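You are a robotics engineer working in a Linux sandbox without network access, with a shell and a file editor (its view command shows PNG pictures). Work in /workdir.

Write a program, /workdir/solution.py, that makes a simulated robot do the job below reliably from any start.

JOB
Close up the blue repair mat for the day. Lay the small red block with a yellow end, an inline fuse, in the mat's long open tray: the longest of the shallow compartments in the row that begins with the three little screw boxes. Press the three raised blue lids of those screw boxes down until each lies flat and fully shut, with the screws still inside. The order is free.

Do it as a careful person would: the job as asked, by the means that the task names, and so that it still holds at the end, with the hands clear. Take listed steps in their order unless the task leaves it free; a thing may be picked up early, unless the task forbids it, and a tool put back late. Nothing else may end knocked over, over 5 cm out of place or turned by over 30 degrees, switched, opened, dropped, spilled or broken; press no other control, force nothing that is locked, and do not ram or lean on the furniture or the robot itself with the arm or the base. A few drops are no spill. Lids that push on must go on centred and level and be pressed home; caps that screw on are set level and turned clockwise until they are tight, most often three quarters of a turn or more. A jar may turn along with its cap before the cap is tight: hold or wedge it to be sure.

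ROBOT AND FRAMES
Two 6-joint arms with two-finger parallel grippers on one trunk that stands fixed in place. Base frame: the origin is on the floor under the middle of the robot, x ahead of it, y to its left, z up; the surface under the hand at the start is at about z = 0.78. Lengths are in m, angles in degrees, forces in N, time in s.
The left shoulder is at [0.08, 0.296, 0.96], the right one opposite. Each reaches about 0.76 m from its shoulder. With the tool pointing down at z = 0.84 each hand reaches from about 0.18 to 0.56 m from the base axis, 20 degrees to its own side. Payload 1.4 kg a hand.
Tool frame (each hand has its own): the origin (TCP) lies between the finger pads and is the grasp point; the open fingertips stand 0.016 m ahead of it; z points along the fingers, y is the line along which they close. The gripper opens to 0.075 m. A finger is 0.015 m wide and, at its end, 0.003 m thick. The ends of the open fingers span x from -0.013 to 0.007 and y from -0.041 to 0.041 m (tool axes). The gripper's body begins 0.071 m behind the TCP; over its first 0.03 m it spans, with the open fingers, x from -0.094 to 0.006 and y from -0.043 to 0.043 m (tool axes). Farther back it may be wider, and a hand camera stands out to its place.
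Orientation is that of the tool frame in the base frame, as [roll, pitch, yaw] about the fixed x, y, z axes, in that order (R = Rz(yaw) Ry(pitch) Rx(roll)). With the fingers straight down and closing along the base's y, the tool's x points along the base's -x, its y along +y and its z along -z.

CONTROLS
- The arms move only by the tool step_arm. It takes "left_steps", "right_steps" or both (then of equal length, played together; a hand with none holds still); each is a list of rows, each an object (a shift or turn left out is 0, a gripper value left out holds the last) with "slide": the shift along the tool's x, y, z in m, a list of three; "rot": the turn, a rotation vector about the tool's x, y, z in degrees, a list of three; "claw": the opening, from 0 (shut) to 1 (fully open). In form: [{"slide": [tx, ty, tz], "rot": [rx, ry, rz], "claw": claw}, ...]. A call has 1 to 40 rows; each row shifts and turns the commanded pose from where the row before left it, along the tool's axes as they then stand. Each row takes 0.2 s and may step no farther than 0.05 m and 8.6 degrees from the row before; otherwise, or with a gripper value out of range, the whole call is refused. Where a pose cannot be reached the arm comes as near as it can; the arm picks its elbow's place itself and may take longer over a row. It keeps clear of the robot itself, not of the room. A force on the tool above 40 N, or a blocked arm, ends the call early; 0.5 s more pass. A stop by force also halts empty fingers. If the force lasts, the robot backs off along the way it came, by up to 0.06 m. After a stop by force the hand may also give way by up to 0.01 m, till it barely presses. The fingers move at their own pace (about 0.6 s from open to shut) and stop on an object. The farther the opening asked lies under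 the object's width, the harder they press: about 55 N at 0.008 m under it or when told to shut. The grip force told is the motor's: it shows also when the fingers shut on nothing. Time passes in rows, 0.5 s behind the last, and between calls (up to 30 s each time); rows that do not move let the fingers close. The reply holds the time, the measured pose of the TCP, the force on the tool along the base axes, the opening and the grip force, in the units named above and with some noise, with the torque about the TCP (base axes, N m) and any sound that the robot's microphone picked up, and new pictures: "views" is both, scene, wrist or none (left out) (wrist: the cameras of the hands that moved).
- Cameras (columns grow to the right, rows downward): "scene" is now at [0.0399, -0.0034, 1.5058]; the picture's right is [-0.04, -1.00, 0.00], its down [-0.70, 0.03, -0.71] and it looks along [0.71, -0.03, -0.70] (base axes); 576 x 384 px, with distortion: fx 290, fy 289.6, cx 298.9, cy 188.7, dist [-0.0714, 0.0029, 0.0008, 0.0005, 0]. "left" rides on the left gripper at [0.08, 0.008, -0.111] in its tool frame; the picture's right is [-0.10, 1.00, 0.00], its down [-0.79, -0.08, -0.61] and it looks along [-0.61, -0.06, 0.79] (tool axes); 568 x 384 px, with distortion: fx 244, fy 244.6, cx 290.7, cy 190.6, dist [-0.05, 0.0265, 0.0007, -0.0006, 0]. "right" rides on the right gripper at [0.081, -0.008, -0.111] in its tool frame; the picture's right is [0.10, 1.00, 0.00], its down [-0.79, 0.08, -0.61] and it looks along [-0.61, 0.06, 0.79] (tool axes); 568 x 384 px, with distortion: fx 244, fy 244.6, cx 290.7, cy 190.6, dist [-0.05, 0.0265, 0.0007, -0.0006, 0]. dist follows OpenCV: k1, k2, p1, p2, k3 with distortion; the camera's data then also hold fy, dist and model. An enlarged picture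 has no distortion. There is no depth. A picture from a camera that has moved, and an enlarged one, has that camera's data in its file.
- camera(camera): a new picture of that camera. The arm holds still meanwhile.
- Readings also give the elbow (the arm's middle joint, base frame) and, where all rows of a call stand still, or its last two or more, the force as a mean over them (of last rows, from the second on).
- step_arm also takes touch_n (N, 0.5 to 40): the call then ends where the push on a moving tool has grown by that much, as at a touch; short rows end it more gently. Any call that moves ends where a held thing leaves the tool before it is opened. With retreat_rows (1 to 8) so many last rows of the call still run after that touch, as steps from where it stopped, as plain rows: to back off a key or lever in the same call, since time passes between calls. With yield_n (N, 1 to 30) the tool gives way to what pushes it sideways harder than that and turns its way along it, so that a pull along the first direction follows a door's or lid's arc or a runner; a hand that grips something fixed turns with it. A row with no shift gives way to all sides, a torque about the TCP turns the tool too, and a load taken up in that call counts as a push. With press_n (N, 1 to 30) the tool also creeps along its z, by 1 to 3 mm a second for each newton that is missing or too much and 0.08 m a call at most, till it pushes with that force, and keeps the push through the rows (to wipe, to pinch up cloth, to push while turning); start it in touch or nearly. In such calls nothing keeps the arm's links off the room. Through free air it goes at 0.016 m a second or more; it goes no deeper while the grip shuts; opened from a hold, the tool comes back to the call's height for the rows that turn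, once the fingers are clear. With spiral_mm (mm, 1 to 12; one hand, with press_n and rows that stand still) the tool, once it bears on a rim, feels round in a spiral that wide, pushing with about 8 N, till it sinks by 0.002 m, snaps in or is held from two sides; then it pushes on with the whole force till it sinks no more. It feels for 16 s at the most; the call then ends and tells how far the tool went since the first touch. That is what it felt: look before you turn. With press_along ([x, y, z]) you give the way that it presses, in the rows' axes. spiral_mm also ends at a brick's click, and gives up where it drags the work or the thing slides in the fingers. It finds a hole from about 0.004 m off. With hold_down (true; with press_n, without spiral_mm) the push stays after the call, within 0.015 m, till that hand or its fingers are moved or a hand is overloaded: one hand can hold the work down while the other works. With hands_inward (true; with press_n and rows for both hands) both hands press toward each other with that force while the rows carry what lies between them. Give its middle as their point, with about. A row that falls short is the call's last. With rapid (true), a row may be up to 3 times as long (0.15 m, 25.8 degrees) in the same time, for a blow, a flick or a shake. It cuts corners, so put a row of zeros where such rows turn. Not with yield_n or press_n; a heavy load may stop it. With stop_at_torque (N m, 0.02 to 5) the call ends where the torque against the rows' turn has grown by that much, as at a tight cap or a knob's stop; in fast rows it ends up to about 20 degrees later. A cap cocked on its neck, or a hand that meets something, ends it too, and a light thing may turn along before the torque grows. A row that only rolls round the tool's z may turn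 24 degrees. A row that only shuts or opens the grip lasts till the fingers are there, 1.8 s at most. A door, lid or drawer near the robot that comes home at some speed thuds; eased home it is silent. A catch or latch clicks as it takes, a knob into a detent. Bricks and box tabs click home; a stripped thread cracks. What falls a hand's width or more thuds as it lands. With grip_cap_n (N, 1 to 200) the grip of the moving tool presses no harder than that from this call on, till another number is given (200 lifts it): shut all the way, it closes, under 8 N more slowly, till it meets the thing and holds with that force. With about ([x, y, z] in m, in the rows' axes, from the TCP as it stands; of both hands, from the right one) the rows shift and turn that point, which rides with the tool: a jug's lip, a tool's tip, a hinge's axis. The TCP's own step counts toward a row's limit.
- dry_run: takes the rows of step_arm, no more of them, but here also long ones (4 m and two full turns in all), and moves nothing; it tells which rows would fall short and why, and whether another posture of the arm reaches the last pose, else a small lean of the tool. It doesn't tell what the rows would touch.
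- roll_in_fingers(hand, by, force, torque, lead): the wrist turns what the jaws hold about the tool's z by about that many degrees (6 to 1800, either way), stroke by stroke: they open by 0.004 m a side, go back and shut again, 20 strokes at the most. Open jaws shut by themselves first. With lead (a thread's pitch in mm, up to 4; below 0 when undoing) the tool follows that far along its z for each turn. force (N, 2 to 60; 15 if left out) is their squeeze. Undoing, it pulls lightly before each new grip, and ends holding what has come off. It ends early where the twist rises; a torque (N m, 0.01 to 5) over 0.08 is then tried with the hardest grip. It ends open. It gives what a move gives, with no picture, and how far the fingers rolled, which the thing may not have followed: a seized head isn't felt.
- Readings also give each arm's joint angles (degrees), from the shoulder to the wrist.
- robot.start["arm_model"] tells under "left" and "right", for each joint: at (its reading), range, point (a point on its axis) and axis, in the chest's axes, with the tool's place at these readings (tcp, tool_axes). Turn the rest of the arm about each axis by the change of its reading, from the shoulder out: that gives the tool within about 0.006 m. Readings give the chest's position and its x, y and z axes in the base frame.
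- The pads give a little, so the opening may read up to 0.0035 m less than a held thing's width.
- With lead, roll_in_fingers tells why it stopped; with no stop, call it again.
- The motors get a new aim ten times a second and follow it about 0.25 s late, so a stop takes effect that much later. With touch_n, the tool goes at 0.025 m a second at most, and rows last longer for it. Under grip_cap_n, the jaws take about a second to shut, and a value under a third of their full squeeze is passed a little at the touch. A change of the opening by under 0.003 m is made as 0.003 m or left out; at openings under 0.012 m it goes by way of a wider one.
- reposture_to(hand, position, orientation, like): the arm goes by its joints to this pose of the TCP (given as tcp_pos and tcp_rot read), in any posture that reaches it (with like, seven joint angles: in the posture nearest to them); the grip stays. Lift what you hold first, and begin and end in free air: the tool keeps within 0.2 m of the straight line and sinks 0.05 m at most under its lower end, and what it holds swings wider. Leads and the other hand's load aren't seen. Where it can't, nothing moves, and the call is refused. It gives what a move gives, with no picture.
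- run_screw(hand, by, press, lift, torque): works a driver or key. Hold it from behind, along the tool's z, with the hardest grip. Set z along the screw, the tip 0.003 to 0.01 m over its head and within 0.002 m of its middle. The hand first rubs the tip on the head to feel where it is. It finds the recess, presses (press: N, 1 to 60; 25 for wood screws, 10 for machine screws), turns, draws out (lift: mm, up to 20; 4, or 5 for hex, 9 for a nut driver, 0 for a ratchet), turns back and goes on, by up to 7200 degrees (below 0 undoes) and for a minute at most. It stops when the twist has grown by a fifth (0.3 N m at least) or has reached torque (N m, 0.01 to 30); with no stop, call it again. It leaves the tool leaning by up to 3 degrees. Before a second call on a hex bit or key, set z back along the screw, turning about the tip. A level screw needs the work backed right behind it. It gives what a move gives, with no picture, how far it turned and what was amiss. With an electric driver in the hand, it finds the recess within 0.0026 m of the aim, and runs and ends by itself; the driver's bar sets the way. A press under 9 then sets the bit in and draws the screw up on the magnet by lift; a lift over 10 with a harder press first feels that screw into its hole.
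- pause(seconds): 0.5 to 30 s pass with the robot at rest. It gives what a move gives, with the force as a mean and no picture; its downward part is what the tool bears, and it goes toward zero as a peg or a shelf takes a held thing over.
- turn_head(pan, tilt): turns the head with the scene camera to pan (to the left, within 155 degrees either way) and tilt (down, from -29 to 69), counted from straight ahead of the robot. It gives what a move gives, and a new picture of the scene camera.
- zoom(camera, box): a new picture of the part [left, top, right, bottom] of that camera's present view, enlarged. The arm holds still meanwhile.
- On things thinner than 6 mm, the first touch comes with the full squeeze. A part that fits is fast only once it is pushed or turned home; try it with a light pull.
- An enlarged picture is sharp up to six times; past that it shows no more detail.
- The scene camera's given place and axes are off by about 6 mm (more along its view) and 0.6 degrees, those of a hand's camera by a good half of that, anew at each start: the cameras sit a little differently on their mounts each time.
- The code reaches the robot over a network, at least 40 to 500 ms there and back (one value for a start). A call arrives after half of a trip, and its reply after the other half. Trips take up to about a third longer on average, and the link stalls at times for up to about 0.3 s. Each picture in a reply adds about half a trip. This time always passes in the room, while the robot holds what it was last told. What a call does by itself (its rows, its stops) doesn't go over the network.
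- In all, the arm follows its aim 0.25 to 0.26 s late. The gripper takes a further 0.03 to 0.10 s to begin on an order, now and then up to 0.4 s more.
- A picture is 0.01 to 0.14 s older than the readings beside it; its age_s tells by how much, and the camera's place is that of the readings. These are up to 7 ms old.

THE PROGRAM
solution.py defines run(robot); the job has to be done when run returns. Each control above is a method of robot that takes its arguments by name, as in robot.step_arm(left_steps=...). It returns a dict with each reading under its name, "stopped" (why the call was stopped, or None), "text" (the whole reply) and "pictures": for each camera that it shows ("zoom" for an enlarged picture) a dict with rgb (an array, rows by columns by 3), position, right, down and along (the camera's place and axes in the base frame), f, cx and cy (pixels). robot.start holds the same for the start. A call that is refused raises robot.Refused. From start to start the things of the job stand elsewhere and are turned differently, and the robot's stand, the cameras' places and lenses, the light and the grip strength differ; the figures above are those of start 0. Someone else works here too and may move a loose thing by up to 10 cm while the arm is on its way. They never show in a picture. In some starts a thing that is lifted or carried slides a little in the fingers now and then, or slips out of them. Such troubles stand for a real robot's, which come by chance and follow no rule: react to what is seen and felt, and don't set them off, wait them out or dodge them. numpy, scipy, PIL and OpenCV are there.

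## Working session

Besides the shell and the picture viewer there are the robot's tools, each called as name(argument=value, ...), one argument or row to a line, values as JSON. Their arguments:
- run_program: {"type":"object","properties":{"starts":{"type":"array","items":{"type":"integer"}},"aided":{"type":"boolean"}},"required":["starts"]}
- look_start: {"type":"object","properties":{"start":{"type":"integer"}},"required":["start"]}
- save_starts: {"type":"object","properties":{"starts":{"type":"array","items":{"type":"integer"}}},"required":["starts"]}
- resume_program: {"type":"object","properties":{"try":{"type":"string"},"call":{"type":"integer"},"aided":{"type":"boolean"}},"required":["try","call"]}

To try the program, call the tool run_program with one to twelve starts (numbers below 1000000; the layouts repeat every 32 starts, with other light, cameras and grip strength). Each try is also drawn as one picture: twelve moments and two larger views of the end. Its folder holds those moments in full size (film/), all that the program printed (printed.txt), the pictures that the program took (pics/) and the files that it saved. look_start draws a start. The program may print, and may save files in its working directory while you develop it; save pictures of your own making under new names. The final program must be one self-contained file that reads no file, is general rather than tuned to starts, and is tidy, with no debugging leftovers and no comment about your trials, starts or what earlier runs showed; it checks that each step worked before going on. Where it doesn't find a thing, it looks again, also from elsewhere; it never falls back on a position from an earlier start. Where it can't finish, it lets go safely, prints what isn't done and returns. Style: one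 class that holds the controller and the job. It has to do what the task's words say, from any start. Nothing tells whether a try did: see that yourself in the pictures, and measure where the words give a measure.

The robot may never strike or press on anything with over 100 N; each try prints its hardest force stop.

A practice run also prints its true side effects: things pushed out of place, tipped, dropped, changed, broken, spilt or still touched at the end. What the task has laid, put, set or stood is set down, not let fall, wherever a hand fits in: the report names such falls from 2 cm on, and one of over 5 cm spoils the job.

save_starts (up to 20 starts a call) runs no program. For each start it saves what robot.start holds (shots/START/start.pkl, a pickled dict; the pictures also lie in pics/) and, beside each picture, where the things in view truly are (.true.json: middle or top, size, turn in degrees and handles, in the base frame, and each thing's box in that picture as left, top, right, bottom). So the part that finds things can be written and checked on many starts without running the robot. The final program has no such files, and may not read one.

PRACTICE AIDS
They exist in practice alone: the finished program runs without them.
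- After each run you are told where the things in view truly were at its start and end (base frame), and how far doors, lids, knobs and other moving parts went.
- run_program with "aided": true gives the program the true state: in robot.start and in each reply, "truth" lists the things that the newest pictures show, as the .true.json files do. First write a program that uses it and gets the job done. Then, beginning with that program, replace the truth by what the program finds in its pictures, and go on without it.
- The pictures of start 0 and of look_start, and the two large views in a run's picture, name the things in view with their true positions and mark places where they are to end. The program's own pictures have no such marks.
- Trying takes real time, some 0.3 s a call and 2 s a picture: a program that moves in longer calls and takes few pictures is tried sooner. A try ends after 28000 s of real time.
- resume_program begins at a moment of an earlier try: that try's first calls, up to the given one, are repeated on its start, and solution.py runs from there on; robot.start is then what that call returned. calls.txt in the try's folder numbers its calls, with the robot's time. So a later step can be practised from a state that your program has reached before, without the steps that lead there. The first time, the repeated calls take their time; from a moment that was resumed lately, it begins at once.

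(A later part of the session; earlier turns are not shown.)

View /workdir/runs/014_start137/film.png

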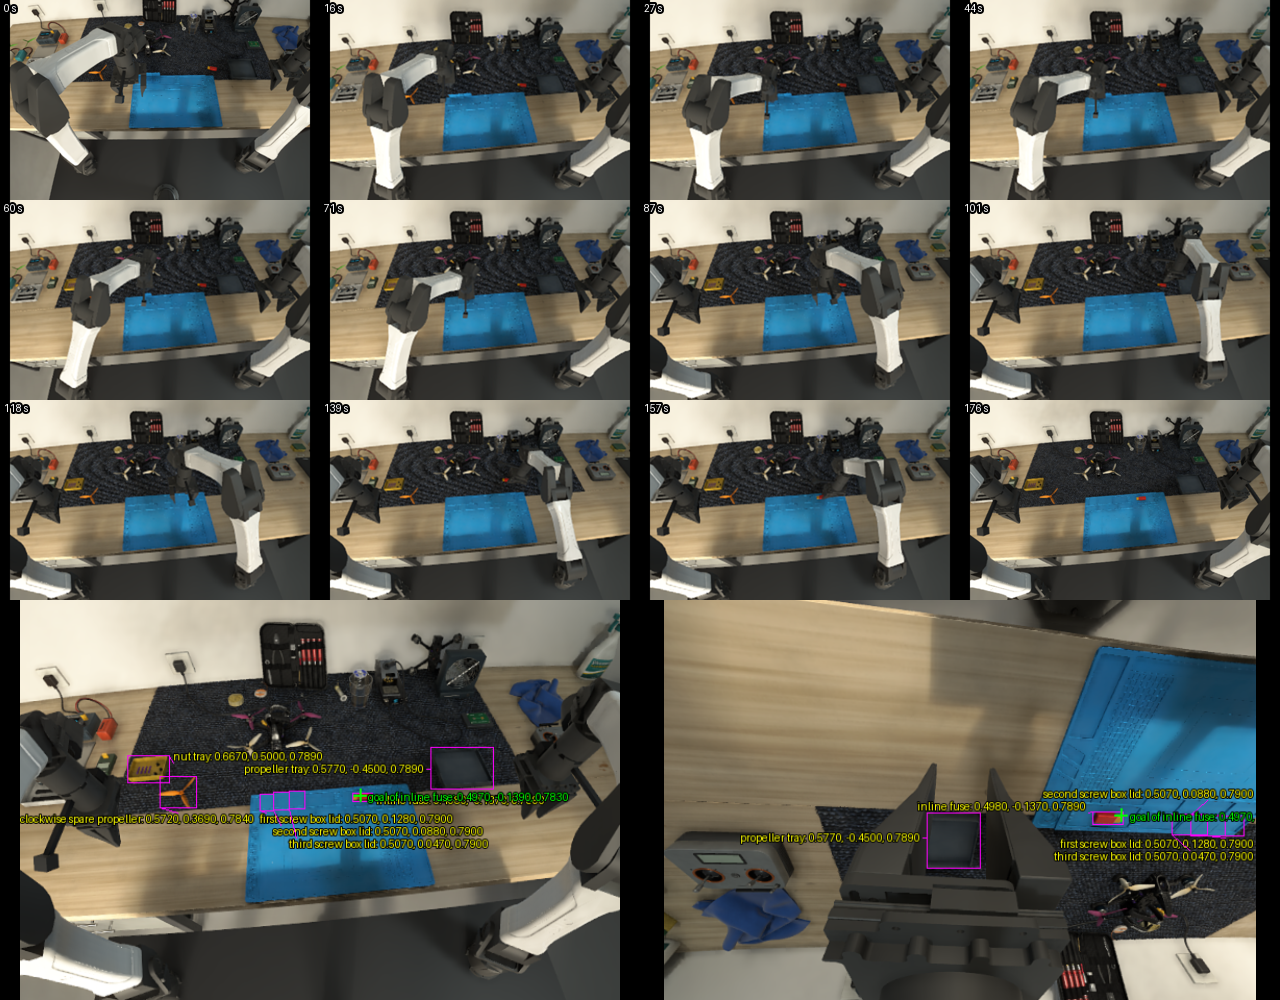

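run_program(
  starts=[139,140,141,142,143,144,145,146,147,148,149],
  aided=false,
)

```text
start 139: the program ran to its end; ended at 161 s after 118 calls; force stops 0; side effects: none; picture: runs/015_start139/film.png
truly, at the start (base frame, m): inline fuse middle [0.563, -0.16, 0.786], turned 176.0 degrees; long mat tray top [0.447, -0.089, 0.783], turned -90.0 degrees; first screw box lid middle [0.474, 0.178, 0.815], turned to 70.0 degrees (shut 0.0, open 150.0); second screw box lid middle [0.474, 0.138, 0.815], turned to 70.0 degrees (shut 0.0, open 150.0); third screw box lid middle [0.474, 0.097, 0.815], turned to 70.0 degrees (shut 0.0, open 150.0); propeller tray middle [0.527, -0.4, 0.789], turned -90.0 degrees; silicone repair mat middle [0.335, 0.0, 0.784], turned -90.0 degrees; clockwise spare propeller middle [0.522, 0.419, 0.784], turned -40.0 degrees; propeller nut middle [0.651, 0.238, 0.818], turned -90.0 degrees; anticlockwise propeller middle [0.648, 0.25, 0.812], turned -90.0 degrees; front right motor middle [0.651, 0.238, 0.799], turned to -0.0 degrees (shut 0.0, open 360.0); propeller nut middle [0.654, 0.059, 0.818], turned -90.0 degrees; clockwise propeller middle [0.661, 0.068, 0.812], turned -90.0 degrees; front left motor middle [0.654, 0.059, 0.799], turned to -0.0 degrees (shut 0.0, open 360.0); battery connector middle [0.73, 0.186, 0.832], turned to 67.1 degrees (shut 0.0, open 82.0); racing drone middle [0.718, 0.149, 0.824], turned -90.0 degrees
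truly, at the end (base frame, m): inline fuse middle [0.446, -0.091, 0.789], turned -91.0 degrees; long mat tray top [0.447, -0.089, 0.783], turned -90.0 degrees; first screw box lid middle [0.457, 0.178, 0.79], turned to -0.0 degrees (shut 0.0, open 150.0); second screw box lid middle [0.457, 0.138, 0.79], turned to -0.0 degrees (shut 0.0, open 150.0); third screw box lid middle [0.457, 0.097, 0.79], turned to -0.0 degrees (shut 0.0, open 150.0); clockwise spare propeller middle [0.522, 0.419, 0.784], turned -40.0 degrees; propeller tray middle [0.527, -0.4, 0.789], turned -90.0 degrees; nut tray middle [0.617, 0.55, 0.789], turned -90.0 degrees; propeller nut middle [0.651, 0.238, 0.818], turned -90.0 degrees; anticlockwise propeller middle [0.648, 0.25, 0.812], turned -90.0 degrees; front right motor middle [0.651, 0.238, 0.799], turned to -0.0 degrees (shut 0.0, open 360.0); silicone repair mat middle [0.335, 0.0, 0.784], turned -90.0 degrees; throttle stick middle [0.591, -0.718, 0.84], turned to -0.0 degrees (shut 0.0, open 48.0)
truly, parts that move: first screw box lid turns from 0 (shut) to 150 (open) degrees: 70 at the start, -0 to 70 on the way, -0 at the end; second screw box lid turns from 0 (shut) to 150 (open) degrees: 70 at the start, -0 to 70 on the way, -0 at the end; third screw box lid turns from 0 (shut) to 150 (open) degrees: 70 at the start, -0 to 70 on the way, -0 at the end; front right motor turns from 0 (shut) to 360 (open) degrees: -0 at the start, -0 to -0 on the way, -0 at the end; front left motor turns from 0 (shut) to 360 (open) degrees: -0 at the start, -0 to -0 on the way, -0 at the end; battery connector turns from 0 (shut) to 82 (open) degrees: 67.1 at the start, 67.1 to 67.1 on the way, 67.1 at the end; rear left motor turns from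 0 (shut) to 360 (open) degrees: -0 at the start, -0 to -0 on the way, -0 at the end; temperature dial turns from 0 (shut) to 270 (open) degrees: 0 at the start, 0 to 0 on the way, 0 at the end
Done: the lids are shut and the fuse lies in the tray.

start 140: the program ran to its end; ended at 174 s after 153 calls; force stops 0; side effects: none; picture: runs/015_start140/film.png
truly, at the start (base frame, m): inline fuse middle [0.531, -0.011, 0.786], turned -48.0 degrees; long mat tray top [0.447, -0.089, 0.783], turned -90.0 degrees; first screw box lid middle [0.474, 0.178, 0.815], turned to 70.0 degrees (shut 0.0, open 150.0); second screw box lid middle [0.474, 0.138, 0.815], turned to 70.0 degrees (shut 0.0, open 150.0); third screw box lid middle [0.474, 0.097, 0.815], turned to 70.0 degrees (shut 0.0, open 150.0); propeller tray middle [0.527, -0.4, 0.789], turned -90.0 degrees; clockwise spare propeller middle [0.522, 0.419, 0.784], turned -40.0 degrees; silicone repair mat middle [0.335, 0.0, 0.784], turned -90.0 degrees; propeller nut middle [0.651, 0.238, 0.818], turned -90.0 degrees; anticlockwise propeller middle [0.648, 0.25, 0.812], turned -90.0 degrees; front right motor middle [0.651, 0.238, 0.799], turned to -0.0 degrees (shut 0.0, open 360.0); spare nut middle [0.597, 0.526, 0.786], turned -90.0 degrees; propeller nut middle [0.654, 0.059, 0.818], turned -90.0 degrees; clockwise propeller middle [0.661, 0.068, 0.812], turned -90.0 degrees; front left motor middle [0.654, 0.059, 0.799], turned to -0.0 degrees (shut 0.0, open 360.0); battery connector middle [0.73, 0.186, 0.832], turned to 67.1 degrees (shut 0.0, open 82.0)
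truly, at the end (base frame, m): inline fuse middle [0.448, -0.095, 0.789], turned -90.0 degrees; long mat tray top [0.447, -0.089, 0.783], turned -90.0 degrees; first screw box lid middle [0.457, 0.178, 0.79], turned to -0.0 degrees (shut 0.0, open 150.0); second screw box lid middle [0.457, 0.138, 0.79], turned to -0.0 degrees (shut 0.0, open 150.0); third screw box lid middle [0.457, 0.097, 0.79], turned to -0.0 degrees (shut 0.0, open 150.0); clockwise spare propeller middle [0.522, 0.419, 0.784], turned -40.0 degrees; propeller tray middle [0.527, -0.4, 0.789], turned -90.0 degrees; nut tray middle [0.617, 0.55, 0.789], turned -90.0 degrees; anticlockwise propeller middle [0.648, 0.25, 0.812], turned -90.0 degrees; front right motor middle [0.651, 0.238, 0.799], turned to -0.0 degrees (shut 0.0, open 360.0); silicone repair mat middle [0.335, 0.0, 0.784], turned -90.0 degrees
truly, parts that move: first screw box lid turns from 0 (shut) to 150 (open) degrees: 70 at the start, -0 to 70 on the way, -0 at the end; second screw box lid turns from 0 (shut) to 150 (open) degrees: 70 at the start, -0 to 70 on the way, -0 at the end; third screw box lid turns from 0 (shut) to 150 (open) degrees: 70 at the start, -0 to 70 on the way, -0 at the end; front right motor turns from 0 (shut) to 360 (open) degrees: -0 at the start, -0 to -0 on the way, -0 at the end; front left motor turns from 0 (shut) to 360 (open) degrees: -0 at the start, -0 to -0 on the way, -0 at the end; battery connector turns from 0 (shut) to 82 (open) degrees: 67.1 at the start, 67.1 to 67.1 on the way, 67.1 at the end; rear left motor turns from 0 (shut) to 360 (open) degrees: -0 at the start, -0 to -0 on the way, -0 at the end
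Looking again: the left hand was stopped in row 4 (left hand): the held thing left the tool; the commanded pose is now the measured one
Done: the lids are shut and the fuse lies in the tray.

start 141: the program ran to its end; ended at 169 s after 137 calls; force stops 0; side effects: none; picture: runs/015_start141/film.png
truly, at the start (base frame, m): inline fuse middle [0.614, -0.173, 0.786], turned -1.0 degrees; long mat tray top [0.447, -0.089, 0.783], turned -90.0 degrees; first screw box lid middle [0.474, 0.178, 0.815], turned to 70.0 degrees (shut 0.0, open 150.0); second screw box lid middle [0.474, 0.138, 0.815], turned to 70.0 degrees (shut 0.0, open 150.0); third screw box lid middle [0.474, 0.097, 0.815], turned to 70.0 degrees (shut 0.0, open 150.0); silicone repair mat middle [0.335, 0.0, 0.784], turned -90.0 degrees; propeller tray middle [0.527, -0.4, 0.789], turned -90.0 degrees; clockwise spare propeller middle [0.522, 0.419, 0.784], turned -40.0 degrees; anticlockwise propeller middle [0.648, 0.25, 0.812], turned -90.0 degrees; front right motor middle [0.651, 0.238, 0.799], turned to -0.0 degrees (shut 0.0, open 360.0); propeller nut middle [0.654, 0.059, 0.818], turned -90.0 degrees; clockwise propeller middle [0.661, 0.068, 0.812], turned -90.0 degrees; front left motor middle [0.654, 0.059, 0.799], turned to -0.0 degrees (shut 0.0, open 360.0)
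truly, at the end (base frame, m): inline fuse middle [0.448, -0.086, 0.789], turned 85.0 degrees; long mat tray top [0.447, -0.089, 0.783], turned -90.0 degrees; first screw box lid middle [0.457, 0.178, 0.79], turned to -0.0 degrees (shut 0.0, open 150.0); second screw box lid middle [0.457, 0.138, 0.79], turned to -0.0 degrees (shut 0.0, open 150.0); third screw box lid middle [0.457, 0.097, 0.79], turned to -0.0 degrees (shut 0.0, open 150.0); clockwise spare propeller middle [0.522, 0.419, 0.784], turned -40.0 degrees; propeller tray middle [0.527, -0.4, 0.789], turned -90.0 degrees; propeller nut middle [0.651, 0.238, 0.818], turned -90.0 degrees; anticlockwise propeller middle [0.648, 0.25, 0.812], turned -90.0 degrees; nut tray middle [0.617, 0.55, 0.789], turned -90.0 degrees; front right motor middle [0.651, 0.238, 0.799], turned to -0.0 degrees (shut 0.0, open 360.0); silicone repair mat middle [0.335, 0.0, 0.784], turned -90.0 degrees; throttle stick middle [0.591, -0.718, 0.84], turned to -0.0 degrees (shut 0.0, open 48.0); arming switch middle [0.626, -0.699, 0.832], turned to -0.0 degrees (shut 0.0, open 40.0)
truly, parts that move: first screw box lid turns from 0 (shut) to 150 (open) degrees: 70 at the start, -0 to 70 on the way, -0 at the end; second screw box lid turns from 0 (shut) to 150 (open) degrees: 70 at the start, -0 to 70 on the way, -0 at the end; third screw box lid turns from 0 (shut) to 150 (open) degrees: 70 at the start, -0 to 70 on the way, -0 at the end; front right motor turns from 0 (shut) to 360 (open) degrees: -0 at the start, -0 to -0 on the way, -0 at the end; front left motor turns from 0 (shut) to 360 (open) degrees: -0 at the start, -0 to -0 on the way, -0 at the end; battery connector turns from 0 (shut) to 82 (open) degrees: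 67.1 at the start, 67.1 to 67.1 on the way, 67.1 at the end; rear left motor turns from 0 (shut) to 360 (open) degrees: -0 at the start, -0 to -0 on the way, -0 at the end; temperature dial turns from 0 (shut) to 270 (open) degrees: 0 at the start, 0 to 0 on the way, 0 at the end
Looking again: the fuse isn't where it was
Done: the lids are shut and the fuse lies in the tray.

start 142: the program ran to its end; ended at 140 s after 115 calls; force stops 0; side effects: none; picture: runs/015_start142/film.png
truly, at the start (base frame, m): inline fuse middle [0.629, -0.232, 0.786], turned -23.0 degrees; long mat tray top [0.447, -0.139, 0.783], turned -90.0 degrees; first screw box lid middle [0.474, 0.128, 0.815], turned to 70.0 degrees (shut 0.0, open 150.0); second screw box lid middle [0.474, 0.088, 0.815], turned to 70.0 degrees (shut 0.0, open 150.0); third screw box lid middle [0.474, 0.047, 0.815], turned to 70.0 degrees (shut 0.0, open 150.0); clockwise spare propeller middle [0.522, 0.369, 0.784], turned -40.0 degrees; silicone repair mat middle [0.335, -0.05, 0.784], turned -90.0 degrees; propeller tray middle [0.527, -0.45, 0.789], turned -90.0 degrees; propeller nut middle [0.651, 0.188, 0.818], turned -90.0 degrees; anticlockwise propeller middle [0.648, 0.2, 0.812], turned -90.0 degrees; front right motor middle [0.651, 0.188, 0.799], turned to -0.0 degrees (shut 0.0, open 360.0); propeller nut middle [0.654, 0.009, 0.818], turned -90.0 degrees; clockwise propeller middle [0.661, 0.018, 0.812], turned -90.0 degrees; front left motor middle [0.654, 0.009, 0.799], turned to -0.0 degrees (shut 0.0, open 360.0); spare nut middle [0.597, 0.476, 0.786], turned -90.0 degrees; spare nut middle [0.613, 0.462, 0.786], turned -67.0 degrees
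truly, at the end (base frame, m): inline fuse middle [0.447, -0.138, 0.789], turned 89.0 degrees; long mat tray top [0.447, -0.139, 0.783], turned -90.0 degrees; first screw box lid middle [0.457, 0.128, 0.79], turned to -0.0 degrees (shut 0.0, open 150.0); second screw box lid middle [0.457, 0.088, 0.79], turned to -0.0 degrees (shut 0.0, open 150.0); third screw box lid middle [0.457, 0.047, 0.79], turned to -0.0 degrees (shut 0.0, open 150.0); clockwise spare propeller middle [0.522, 0.369, 0.784], turned -40.0 degrees; propeller tray middle [0.527, -0.45, 0.789], turned -90.0 degrees; nut tray middle [0.617, 0.5, 0.789], turned -90.0 degrees; propeller nut middle [0.651, 0.188, 0.818], turned -90.0 degrees; anticlockwise propeller middle [0.648, 0.2, 0.812], turned -90.0 degrees; front right motor middle [0.651, 0.188, 0.799], turned to -0.0 degrees (shut 0.0, open 360.0)
truly, parts that move: first screw box lid turns from 0 (shut) to 150 (open) degrees: 70 at the start, -0 to 70 on the way, -0 at the end; second screw box lid turns from 0 (shut) to 150 (open) degrees: 70 at the start, -0 to 70 on the way, -0 at the end; third screw box lid turns from 0 (shut) to 150 (open) degrees: 70 at the start, -0 to 70 on the way, -0 at the end; front right motor turns from 0 (shut) to 360 (open) degrees: -0 at the start, -0 to -0 on the way, -0 at the end; front left motor turns from 0 (shut) to 360 (open) degrees: -0 at the start, -0 to -0 on the way, -0 at the end; battery connector turns from 0 (shut) to 82 (open) degrees: 67.1 at the start, 67.1 to 67.1 on the way, 67.1 at the end; rear left motor turns from 0 (shut) to 360 (open) degrees: -0 at the start, -0 to -0 on the way, -0 at the end; temperature dial turns from 0 (shut) to 270 (open) degrees: 0 at the start, 0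 to 0 on the way, 0 at the end
Done: the lids are shut and the fuse lies in the tray.

start 143: the program ran to its end; ended at 133 s after 121 calls; force stops 0; side effects: none; picture: runs/015_start143/film.png
truly, at the start (base frame, m): inline fuse middle [0.552, -0.079, 0.786], turned 136.0 degrees; long mat tray top [0.447, -0.089, 0.783], turned -90.0 degrees; first screw box lid middle [0.474, 0.179, 0.815], turned to 70.0 degrees (shut 0.0, open 150.0); second screw box lid middle [0.474, 0.139, 0.815], turned to 70.0 degrees (shut 0.0, open 150.0); third screw box lid middle [0.474, 0.097, 0.815], turned to 70.0 degrees (shut 0.0, open 150.0); silicone repair mat middle [0.335, 0.0, 0.784], turned -90.0 degrees; propeller tray middle [0.527, -0.4, 0.789], turned -90.0 degrees; clockwise spare propeller middle [0.521, 0.419, 0.784], turned -40.0 degrees; propeller nut middle [0.651, 0.238, 0.818], turned -90.0 degrees; anticlockwise propeller middle [0.648, 0.25, 0.812], turned -90.0 degrees; front right motor middle [0.651, 0.238, 0.799], turned to -0.0 degrees (shut 0.0, open 360.0); propeller nut middle [0.654, 0.059, 0.818], turned -90.0 degrees; clockwise propeller middle [0.661, 0.068, 0.812], turned -90.0 degrees; front left motor middle [0.654, 0.059, 0.799], turned to -0.0 degrees (shut 0.0, open 360.0); battery connector middle [0.73, 0.186, 0.832], turned to 67.1 degrees (shut 0.0, open 82.0); racing drone middle [0.718, 0.149, 0.824], turned -90.0 degrees
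truly, at the end (base frame, m): inline fuse middle [0.448, -0.091, 0.789], turned 91.0 degrees; long mat tray top [0.447, -0.089, 0.783], turned -90.0 degrees; first screw box lid middle [0.457, 0.178, 0.79], turned to -0.0 degrees (shut 0.0, open 150.0); second screw box lid middle [0.457, 0.138, 0.79], turned to -0.0 degrees (shut 0.0, open 150.0); third screw box lid middle [0.457, 0.097, 0.79], turned to -0.0 degrees (shut 0.0, open 150.0); clockwise spare propeller middle [0.521, 0.419, 0.784], turned -40.0 degrees; propeller tray middle [0.527, -0.4, 0.789], turned -90.0 degrees; propeller nut middle [0.651, 0.238, 0.818], turned -90.0 degrees; anticlockwise propeller middle [0.648, 0.25, 0.812], turned -90.0 degrees; nut tray middle [0.617, 0.55, 0.789], turned -90.0 degrees; front right motor middle [0.651, 0.238, 0.799], turned to -0.0 degrees (shut 0.0, open 360.0); silicone repair mat middle [0.335, 0.0, 0.784], turned -90.0 degrees; throttle stick middle [0.591, -0.718, 0.84], turned to -0.0 degrees (shut 0.0, open 48.0)
truly, parts that move: first screw box lid turns from 0 (shut) to 150 (open) degrees: 70 at the start, -0 to 70 on the way, -0 at the end; second screw box lid turns from 0 (shut) to 150 (open) degrees: 70 at the start, -0 to 70 on the way, -0 at the end; third screw box lid turns from 0 (shut) to 150 (open) degrees: 70 at the start, -0 to 70 on the way, -0 at the end; front right motor turns from 0 (shut) to 360 (open) degrees: -0 at the start, -0 to -0 on the way, -0 at the end; front left motor turns from 0 (shut) to 360 (open) degrees: -0 at the start, -0 to -0 on the way, -0 at the end; battery connector turns from 0 (shut) to 82 (open) degrees: 67.1 at the start, 67.1 to 67.1 on the way, 67.1 at the end; throttle stick turns from 0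 (shut) to 48 (open) degrees: -0 at the start, -0 to -0 on the way, -0 at the end; arming switch turns from 0 (shut) to 40 (open) degrees: -0 at the start, -0 to -0 on the way, -0 at the end
Done: the lids are shut and the fuse lies in the tray.

start 144: the program ran to its end; ended at 165 s after 130 calls; force stops 0; side effects: none; picture: runs/015_start144/film.png
truly, at the start (base frame, m): inline fuse middle [0.57, 0.002, 0.786], turned 67.0 degrees; long mat tray top [0.447, -0.089, 0.783], turned -90.0 degrees; first screw box lid middle [0.474, 0.178, 0.815], turned to 70.0 degrees (shut 0.0, open 150.0); second screw box lid middle [0.474, 0.138, 0.815], turned to 70.0 degrees (shut 0.0, open 150.0); third screw box lid middle [0.474, 0.097, 0.815], turned to 70.0 degrees (shut 0.0, open 150.0); propeller tray middle [0.527, -0.4, 0.789], turned -90.0 degrees; silicone repair mat middle [0.335, 0.0, 0.784], turned -90.0 degrees; clockwise spare propeller middle [0.522, 0.419, 0.784], turned -40.0 degrees; anticlockwise propeller middle [0.648, 0.25, 0.812], turned -90.0 degrees; front right motor middle [0.651, 0.238, 0.799], turned to -0.0 degrees (shut 0.0, open 360.0); throttle stick middle [0.591, -0.718, 0.84], turned to -0.0 degrees (shut 0.0, open 48.0); arming switch middle [0.626, -0.699, 0.832], turned to -0.0 degrees (shut 0.0, open 40.0); propeller nut middle [0.654, 0.059, 0.818], turned -90.0 degrees; clockwise propeller middle [0.661, 0.068, 0.812], turned -90.0 degrees; front left motor middle [0.654, 0.059, 0.799], turned to -0.0 degrees (shut 0.0, open 360.0); practice board middle [0.727, -0.53, 0.789], turned -90.0 degrees
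truly, at the end (base frame, m): inline fuse middle [0.446, -0.089, 0.789], turned 90.0 degrees; long mat tray top [0.447, -0.089, 0.783], turned -90.0 degrees; first screw box lid middle [0.457, 0.178, 0.79], turned to -0.0 degrees (shut 0.0, open 150.0); second screw box lid middle [0.457, 0.138, 0.79], turned to -0.0 degrees (shut 0.0, open 150.0); third screw box lid middle [0.457, 0.097, 0.79], turned to -0.0 degrees (shut 0.0, open 150.0); clockwise spare propeller middle [0.522, 0.419, 0.784], turned -40.0 degrees; propeller tray middle [0.527, -0.4, 0.789], turned -90.0 degrees; propeller nut middle [0.651, 0.238, 0.818], turned -90.0 degrees; anticlockwise propeller middle [0.648, 0.25, 0.812], turned -90.0 degrees; nut tray middle [0.617, 0.55, 0.789], turned -90.0 degrees; silicone repair mat middle [0.335, 0.0, 0.784], turned -90.0 degrees; front right motor middle [0.651, 0.238, 0.799], turned to -0.0 degrees (shut 0.0, open 360.0)
truly, parts that move: first screw box lid turns from 0 (shut) to 150 (open) degrees: 70 at the start, -0 to 70 on the way, -0 at the end; second screw box lid turns from 0 (shut) to 150 (open) degrees: 70 at the start, -0 to 70 on the way, -0 at the end; third screw box lid turns from 0 (shut) to 150 (open) degrees: 70 at the start, -0 to 70 on the way, -0 at the end; front right motor turns from 0 (shut) to 360 (open) degrees: -0 at the start, -0 to -0 on the way, -0 at the end; throttle stick turns from 0 (shut) to 48 (open) degrees: -0 at the start, -0 to -0 on the way, -0 at the end; arming switch turns from 0 (shut) to 40 (open) degrees: -0 at the start, -0 to -0 on the way, -0 at the end; front left motor turns from 0 (shut) to 360 (open) degrees: -0 at the start, -0 to -0 on the way, -0 at the end; radio power key slides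 from 0 (shut) to 2 (open) mm: -0 at the start, -0 to -0 on the way, -0 at the end
Looking again: the fuse isn't where it was
Done: the lids are shut and the fuse lies in the tray.

start 145: the program ran to its end; ended at 133 s after 116 calls; force stops 0; side effects: none; picture: runs/015_start145/film.png
truly, at the start (base frame, m): inline fuse middle [0.636, -0.182, 0.786], turned 23.0 degrees; long mat tray top [0.447, -0.089, 0.783], turned -90.0 degrees; first screw box lid middle [0.474, 0.178, 0.815], turned to 70.0 degrees (shut 0.0, open 150.0); second screw box lid middle [0.474, 0.138, 0.815], turned to 70.0 degrees (shut 0.0, open 150.0); third screw box lid middle [0.474, 0.097, 0.815], turned to 70.0 degrees (shut 0.0, open 150.0); propeller tray middle [0.527, -0.4, 0.789], turned -90.0 degrees; silicone repair mat middle [0.335, 0.0, 0.784], turned -90.0 degrees; clockwise spare propeller middle [0.522, 0.419, 0.784], turned -40.0 degrees; propeller nut middle [0.651, 0.238, 0.818], turned -90.0 degrees; anticlockwise propeller middle [0.648, 0.25, 0.812], turned -90.0 degrees; front right motor middle [0.651, 0.238, 0.799], turned to -0.0 degrees (shut 0.0, open 360.0); radio transmitter middle [0.599, -0.76, 0.8], turned -90.0 degrees; radio power key middle [0.599, -0.76, 0.82], slid to -0.0 (shut 0.0, open 0.002); practice board middle [0.727, -0.53, 0.789], turned -90.0 degrees; clockwise propeller middle [0.661, 0.068, 0.812], turned -90.0 degrees; front left motor middle [0.654, 0.059, 0.799], turned to -0.0 degrees (shut 0.0, open 360.0)
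truly, at the end (base frame, m): inline fuse middle [0.447, -0.085, 0.789], turned 90.0 degrees; long mat tray top [0.447, -0.089, 0.783], turned -90.0 degrees; first screw box lid middle [0.457, 0.178, 0.79], turned to -0.0 degrees (shut 0.0, open 150.0); second screw box lid middle [0.457, 0.138, 0.79], turned to -0.0 degrees (shut 0.0, open 150.0); third screw box lid middle [0.457, 0.097, 0.79], turned to -0.0 degrees (shut 0.0, open 150.0); clockwise spare propeller middle [0.522, 0.419, 0.784], turned -40.0 degrees; propeller tray middle [0.527, -0.4, 0.789], turned -90.0 degrees; propeller nut middle [0.651, 0.238, 0.818], turned -90.0 degrees; anticlockwise propeller middle [0.648, 0.25, 0.812], turned -90.0 degrees; silicone repair mat middle [0.335, 0.0, 0.784], turned -90.0 degrees; front right motor middle [0.651, 0.238, 0.799], turned to -0.0 degrees (shut 0.0, open 360.0); throttle stick middle [0.591, -0.718, 0.84], turned to -0.0 degrees (shut 0.0, open 48.0); nut tray middle [0.617, 0.55, 0.789], turned -90.0 degrees; arming switch middle [0.626, -0.699, 0.832], turned to -0.0 degrees (shut 0.0, open 40.0)
truly, parts that move: first screw box lid turns from 0 (shut) to 150 (open) degrees: 70 at the start, -0 to 70 on the way, -0 at the end; second screw box lid turns from 0 (shut) to 150 (open) degrees: 70 at the start, -0 to 70 on the way, -0 at the end; third screw box lid turns from 0 (shut) to 150 (open) degrees: 70 at the start, -0 to 70 on the way, -0 at the end; front right motor turns from 0 (shut) to 360 (open) degrees: -0 at the start, -0 to -0 on the way, -0 at the end; radio power key slides from 0 (shut) to 2 (open) mm: -0 at the start, -0 to -0 on the way, -0 at the end; front left motor turns from 0 (shut) to 360 (open) degrees: -0 at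 the start, -0 to -0 on the way, -0 at the end; pitch stick turns from 0 (shut) to 24 (open) degrees: -0 at the start, -0 to -0 on the way, -0 at the end; rear left motor turns from 0 (shut) to 360 (open) degrees: -0 at the start, -0 to -0 on the way, -0 at the end
Done: the lids are shut and the fuse lies in the tray.

start 146: the program ran to its end; ended at 132 s after 115 calls; force stops 0; side effects: none; picture: runs/015_start146/film.png
truly, at the start (base frame, m): inline fuse middle [0.591, -0.224, 0.786], turned 27.0 degrees; long mat tray top [0.497, -0.139, 0.783], turned -90.0 degrees; first screw box lid middle [0.524, 0.128, 0.815], turned to 70.0 degrees (shut 0.0, open 150.0); second screw box lid middle [0.524, 0.088, 0.815], turned to 70.0 degrees (shut 0.0, open 150.0); third screw box lid middle [0.524, 0.047, 0.815], turned to 70.0 degrees (shut 0.0, open 150.0); silicone repair mat middle [0.385, -0.05, 0.784], turned -90.0 degrees; propeller tray middle [0.577, -0.45, 0.789], turned -90.0 degrees
truly, at the end (base frame, m): inline fuse middle [0.496, -0.136, 0.789], turned 90.0 degrees; long mat tray top [0.497, -0.139, 0.783], turned -90.0 degrees; first screw box lid middle [0.507, 0.128, 0.79], turned to -0.0 degrees (shut 0.0, open 150.0); second screw box lid middle [0.507, 0.088, 0.79], turned to -0.0 degrees (shut 0.0, open 150.0); third screw box lid middle [0.507, 0.047, 0.79], turned to -0.0 degrees (shut 0.0, open 150.0); clockwise spare propeller middle [0.572, 0.369, 0.784], turned -40.0 degrees; propeller tray middle [0.577, -0.45, 0.789], turned -90.0 degrees; M2 x 10 screw middle [0.506, 0.053, 0.785], turned -90.0 degrees; nut tray middle [0.667, 0.5, 0.789], turned -90.0 degrees
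truly, parts that move: first screw box lid turns from 0 (shut) to 150 (open) degrees: 70 at the start, -0 to 70 on the way, -0 at the end; second screw box lid turns from 0 (shut) to 150 (open) degrees: 70 at the start, -0 to 70 on the way, -0 at the end; third screw box lid turns from 0 (shut) to 150 (open) degrees: 70 at the start, -0 to 70 on the way, -0 at the end; front left motor turns from 0 (shut) to 360 (open) degrees: -0 at the start, -0 to -0 on the way, -0 at the end; front right motor turns from 0 (shut) to 360 (open) degrees: -0 at the start, -0 to -0 on the way, -0 at the end; battery connector turns from 0 (shut) to 82 (open) degrees: 67.1 at the start, 67.1 to 67.1 on the way, 67.1 at the end; rear left motor turns from 0 (shut) to 360 (open) degrees: -0 at the start, -0 to -0 on the way, -0 at the end; temperature dial turns from 0 (shut) to 270 (open) degrees: 0 at the start, 0 to 0 on the way, 0 at the end
Done: the lids are shut and the fuse lies in the tray.

start 147: the program ran to its end; ended at 133 s after 120 calls; force stops 1, the hardest at 40 N; side effects: none; picture: runs/015_start147/film.png
truly, at the start (base frame, m): inline fuse middle [0.634, -0.201, 0.786], turned 135.0 degrees; long mat tray top [0.447, -0.189, 0.783], turned -90.0 degrees; first screw box lid middle [0.474, 0.079, 0.815], turned to 70.0 degrees (shut 0.0, open 150.0); second screw box lid middle [0.474, 0.039, 0.815], turned to 70.0 degrees (shut 0.0, open 150.0); third screw box lid middle [0.474, -0.003, 0.815], turned to 70.0 degrees (shut 0.0, open 150.0); silicone repair mat middle [0.335, -0.1, 0.784], turned -90.0 degrees; clockwise spare propeller middle [0.521, 0.319, 0.784], turned -40.0 degrees; propeller tray middle [0.527, -0.5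, 0.789], turned -90.0 degrees; anticlockwise propeller middle [0.648, 0.15, 0.812], turned -90.0 degrees; front right motor middle [0.651, 0.138, 0.799], turned to -0.0 degrees (shut 0.0, open 360.0); clockwise propeller middle [0.661, -0.032, 0.812], turned -90.0 degrees; front left motor middle [0.654, -0.041, 0.799], turned to -0.0 degrees (shut 0.0, open 360.0); battery connector middle [0.73, 0.086, 0.832], turned to 67.1 degrees (shut 0.0, open 82.0)
truly, at the end (base frame, m): inline fuse middle [0.447, -0.194, 0.789], turned -91.0 degrees; long mat tray top [0.447, -0.189, 0.783], turned -90.0 degrees; first screw box lid middle [0.457, 0.078, 0.79], turned to -0.0 degrees (shut 0.0, open 150.0); second screw box lid middle [0.457, 0.038, 0.79], turned to -0.0 degrees (shut 0.0, open 150.0); third screw box lid middle [0.457, -0.003, 0.79], turned to -0.0 degrees (shut 0.0, open 150.0); clockwise spare propeller middle [0.521, 0.319, 0.784], turned -40.0 degrees; propeller tray middle [0.527, -0.5, 0.789], turned -90.0 degrees; nut tray middle [0.617, 0.45, 0.789], turned -90.0 degrees; silicone repair mat middle [0.335, -0.1, 0.784], turned -90.0 degrees; pack checker middle [0.647, 0.6, 0.795], turned -90.0 degrees
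truly, parts that move: first screw box lid turns from 0 (shut) to 150 (open) degrees: 70 at the start, -0 to 70 on the way, -0 at the end; second screw box lid turns from 0 (shut) to 150 (open) degrees: 70 at the start, -0 to 70 on the way, -0 at the end; third screw box lid turns from 0 (shut) to 150 (open) degrees: 70 at the start, -0 to 70 on the way, -0 at the end; front right motor turns from 0 (shut) to 360 (open) degrees: -0 at the start, -0 to -0 on the way, -0 at the end; front left motor turns from 0 (shut) to 360 (open) degrees: -0 at the start, -0 to -0 on the way, -0 at the end; battery connector turns from 0 (shut) to 82 (open) degrees: 67.1 at the start, 67.1 to 67.1 on the way, 67.1 at the end; rear left motor turns from 0 (shut) to 360 (open) degrees: -0 at the start, -0 to -0 on the way, -0 at the end; temperature dial turns from 0 (shut) to 270 (open) degrees: 0 at the start, 0 to 0 on the way, 0 at the end
Done: the lids are shut and the fuse lies in the tray.

start 148: the program ran to its end; ended at 183 s after 116 calls; force stops 0; side effects: none; picture: runs/015_start148/film.png
truly, at the start (base frame, m): inline fuse middle [0.539, -0.204, 0.786], turned -113.0 degrees; long mat tray top [0.447, -0.139, 0.783], turned -90.0 degrees; first screw box lid middle [0.474, 0.129, 0.815], turned to 70.0 degrees (shut 0.0, open 150.0); second screw box lid middle [0.474, 0.089, 0.815], turned to 70.0 degrees (shut 0.0, open 150.0); third screw box lid middle [0.474, 0.047, 0.815], turned to 70.0 degrees (shut 0.0, open 150.0); propeller tray middle [0.527, -0.45, 0.789], turned -90.0 degrees; silicone repair mat middle [0.335, -0.05, 0.784], turned -90.0 degrees; throttle stick middle [0.591, -0.768, 0.84], turned to -0.0 degrees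 (shut 0.0, open 48.0); clockwise spare propeller middle [0.521, 0.369, 0.784], turned -40.0 degrees; arming switch middle [0.626, -0.749, 0.832], turned to -0.0 degrees (shut 0.0, open 40.0); anticlockwise propeller middle [0.648, 0.2, 0.812], turned -90.0 degrees; front right motor middle [0.651, 0.188, 0.799], turned to -0.0 degrees (shut 0.0, open 360.0); practice board middle [0.727, -0.58, 0.789], turned -90.0 degrees; radio transmitter middle [0.599, -0.81, 0.8], turned -90.0 degrees; radio power key middle [0.599, -0.81, 0.82], slid to -0.0 (shut 0.0, open 0.002); soldering iron cord middle [0.735, -0.377, 0.817]
truly, at the end (base frame, m): inline fuse middle [0.446, -0.138, 0.789], turned -90.0 degrees; long mat tray top [0.447, -0.139, 0.783], turned -90.0 degrees; first screw box lid middle [0.457, 0.128, 0.79], turned to -0.0 degrees (shut 0.0, open 150.0); second screw box lid middle [0.457, 0.088, 0.79], turned to -0.0 degrees (shut 0.0, open 150.0); third screw box lid middle [0.457, 0.047, 0.79], turned to -0.0 degrees (shut 0.0, open 150.0); clockwise spare propeller middle [0.521, 0.369, 0.784], turned -40.0 degrees; propeller tray middle [0.527, -0.45, 0.789], turned -90.0 degrees; nut tray middle [0.617, 0.5, 0.789], turned -90.0 degrees; propeller nut middle [0.651, 0.188, 0.818], turned -90.0 degrees; anticlockwise propeller middle [0.648, 0.2, 0.812], turned -90.0 degrees; front right motor middle [0.651, 0.188, 0.799], turned to -0.0 degrees (shut 0.0, open 360.0)
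truly, parts that move: first screw box lid turns from 0 (shut) to 150 (open) degrees: 70 at the start, -0 to 70 on the way, -0 at the end; second screw box lid turns from 0 (shut) to 150 (open) degrees: 70 at the start, -0 to 70 on the way, -0 at the end; third screw box lid turns from 0 (shut) to 150 (open) degrees: 70 at the start, -0 to 70 on the way, -0 at the end; throttle stick turns from 0 (shut) to 48 (open) degrees: -0 at the start, -0 to -0 on the way, -0 at the end; arming switch turns from 0 (shut) to 40 (open) degrees: -0 at the start, -0 to -0 on the way, -0 at the end; front right motor turns from 0 (shut) to 360 (open) degrees: -0 at the start, -0 to -0 on the way, -0 at the end; radio power key slides from 0 (shut) to 2 (open) mm: -0 at the start, -0 to -0 on the way, -0 at the end; front left motor turns from 0 (shut) to 360 (open) degrees: -0 at the start, -0 to -0 on the way, -0 at the end
Done: the lids are shut and the fuse lies in the tray.

start 149: the program ran to its end; ended at 167 s after 119 calls; force stops 0; side effects: none; picture: runs/015_start149/film.png
truly, at the start (base frame, m): inline fuse middle [0.603, -0.133, 0.786], turned -126.0 degrees; long mat tray top [0.447, -0.189, 0.783], turned -90.0 degrees; first screw box lid middle [0.474, 0.078, 0.815], turned to 70.0 degrees (shut 0.0, open 150.0); second screw box lid middle [0.474, 0.038, 0.815], turned to 70.0 degrees (shut 0.0, open 150.0); third screw box lid middle [0.474, -0.003, 0.815], turned to 70.0 degrees (shut 0.0, open 150.0); silicone repair mat middle [0.335, -0.1, 0.784], turned -90.0 degrees; clockwise spare propeller middle [0.522, 0.319, 0.784], turned -40.0 degrees; anticlockwise propeller middle [0.648, 0.15, 0.812], turned -90.0 degrees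; front right motor middle [0.651, 0.138, 0.799], turned to -0.0 degrees (shut 0.0, open 360.0); propeller nut middle [0.654, -0.041, 0.818], turned -90.0 degrees; clockwise propeller middle [0.661, -0.032, 0.812], turned -90.0 degrees; front left motor middle [0.654, -0.041, 0.799], turned to -0.0 degrees (shut 0.0, open 360.0); racing drone middle [0.718, 0.049, 0.824], turned -90.0 degrees
truly, at the end (base frame, m): inline fuse middle [0.446, -0.191, 0.789], turned -92.0 degrees; long mat tray top [0.447, -0.189, 0.783], turned -90.0 degrees; first screw box lid middle [0.457, 0.078, 0.79], turned to -0.0 degrees (shut 0.0, open 150.0); second screw box lid middle [0.457, 0.038, 0.79], turned to -0.0 degrees (shut 0.0, open 150.0); third screw box lid middle [0.457, -0.003, 0.79], turned to -0.0 degrees (shut 0.0, open 150.0); clockwise spare propeller middle [0.522, 0.319, 0.784], turned -40.0 degrees; propeller tray middle [0.527, -0.5, 0.789], turned -90.0 degrees; nut tray middle [0.617, 0.45, 0.789], turned -90.0 degrees; silicone repair mat middle [0.335, -0.1, 0.784], turned -90.0 degrees; M2 x 10 screw middle [0.456, 0.003, 0.785], turned -90.0 degrees
truly, parts that move: first screw box lid turns from 0 (shut) to 150 (open) degrees: 70 at the start, -0 to 70 on the way, -0 at the end; second screw box lid turns from 0 (shut) to 150 (open) degrees: 70 at the start, -0 to 70 on the way, -0 at the end; third screw box lid turns from 0 (shut) to 150 (open) degrees: 70 at the start, -0 to 70 on the way, -0 at the end; front right motor turns from 0 (shut) to 360 (open) degrees: -0 at the start, -0 to -0 on the way, -0 at the end; front left motor turns from 0 (shut) to 360 (open) degrees: -0 at the start, -0 to -0 on the way, -0 at the end; battery connector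 turns from 0 (shut) to 82 (open) degrees: 67.1 at the start, 67.1 to 67.1 on the way, 67.1 at the end; rear left motor turns from 0 (shut) to 360 (open) degrees: -0 at the start, -0 to -0 on the way, -0 at the end
Done: the lids are shut and the fuse lies in the tray.
```

```bash
cd /workdir && ls runs/015_start140 && cut -c1-200 runs/015_start140/calls.txt | sed -n '85,135p'; ls runs/015_start140/pics | tr '\n' ' ' | cut -c1-1500
```

```text
calls.txt
film
film.png
pics
printed.txt
solution.py
85 97.2 s step_arm
86 98.8 s pause
87 98.9 s camera
88 99.0 s zoom
89 100.3 s step_arm
90 101.5 s step_arm
91 102.7 s step_arm
92 103.7 s step_arm
93 105.1 s step_arm
94 106.3 s step_arm
95 107.4 s step_arm
96 108.9 s step_arm
97 110.3 s step_arm
98 111.7 s step_arm
99 112.5 s step_arm
100 113.5 s step_arm
101 117.1 s step_arm
102 118.2 s turn_head
103 118.4 s zoom
104 118.6 s zoom
105 118.8 s zoom
106 122.0 s step_arm
107 123.6 s pause
108 123.7 s camera
109 127.1 s step_arm
110 128.7 s pause
111 128.8 s camera
112 130.5 s step_arm
113 132.1 s pause
114 132.2 s camera
115 132.3 s zoom
116 133.7 s step_arm
117 135.2 s pause
118 135.3 s camera
119 135.5 s zoom
120 136.8 s step_arm
121 138.4 s pause
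122 138.5 s camera
123 138.6 s zoom
124 139.9 s step_arm
125 141.1 s step_arm
126 142.3 s step_arm
127 143.3 s step_arm
128 144.8 s step_arm
129 146.0 s step_arm
130 147.0 s step_arm
131 149.0 s step_arm
132 150.6 s pause
133 150.6 s camera
134 152.0 s step_arm
135 153.6 s pause
000_left.json 000_left.png 000_right.json 000_right.png 000_scene.json 000_scene.png 003_scene.json 003_scene.png 004_zoom.json 004_zoom.png 005_zoom.json 005_zoom.png 006_zoom.json 006_zoom.png 008_zoom.json 008_zoom.png 010_left.json 010_left.png 014_left.json 014_left.png 021_left.json 021_left.png 033_left.json 033_left.png 040_left.json 040_left.png 052_left.json 052_left.png 060_left.json 060_left.png 073_scene.json 073_scene.png 074_zoom.json 074_zoom.png 075_zoom.json 075_zoom.png 076_zoom.json 076_zoom.png 078_zoom.json 078_zoom.png 081_right.json 081_right.png 086_left.json 086_left.png 090_left.json 090_left.png 093_left.json 093_left.png 094_zoom.json 094_zoom.png 098_left.json 098_left.png 099_zoom.json 099_zoom.png 102_left.json 102_left.png 103_zoom.json 103_zoom.png 120_scene.json 120_scene.png 121_zoom.json 121_zoom.png 122_zoom.json 122_zoom.png 123_zoom.json 123_zoom.png 126_left.json 126_left.png 130_left.json 130_left.png 133_left.json 133_left.png 134_zoom.json 134_zoom.png 138_left.json 138_left.png 139_zoom.json 139_zoom.png 142_left.json 142_left.png 143_zoom.json 143_zoom.png 154_left.json 154_left.png 158_left.json 158_left.png 174_scene.json 174_scene.png 175_zoom.json 175_zoom.png 176_zoom.json 176_zoom.png 177_zoom.json 177_zoom.png 
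```

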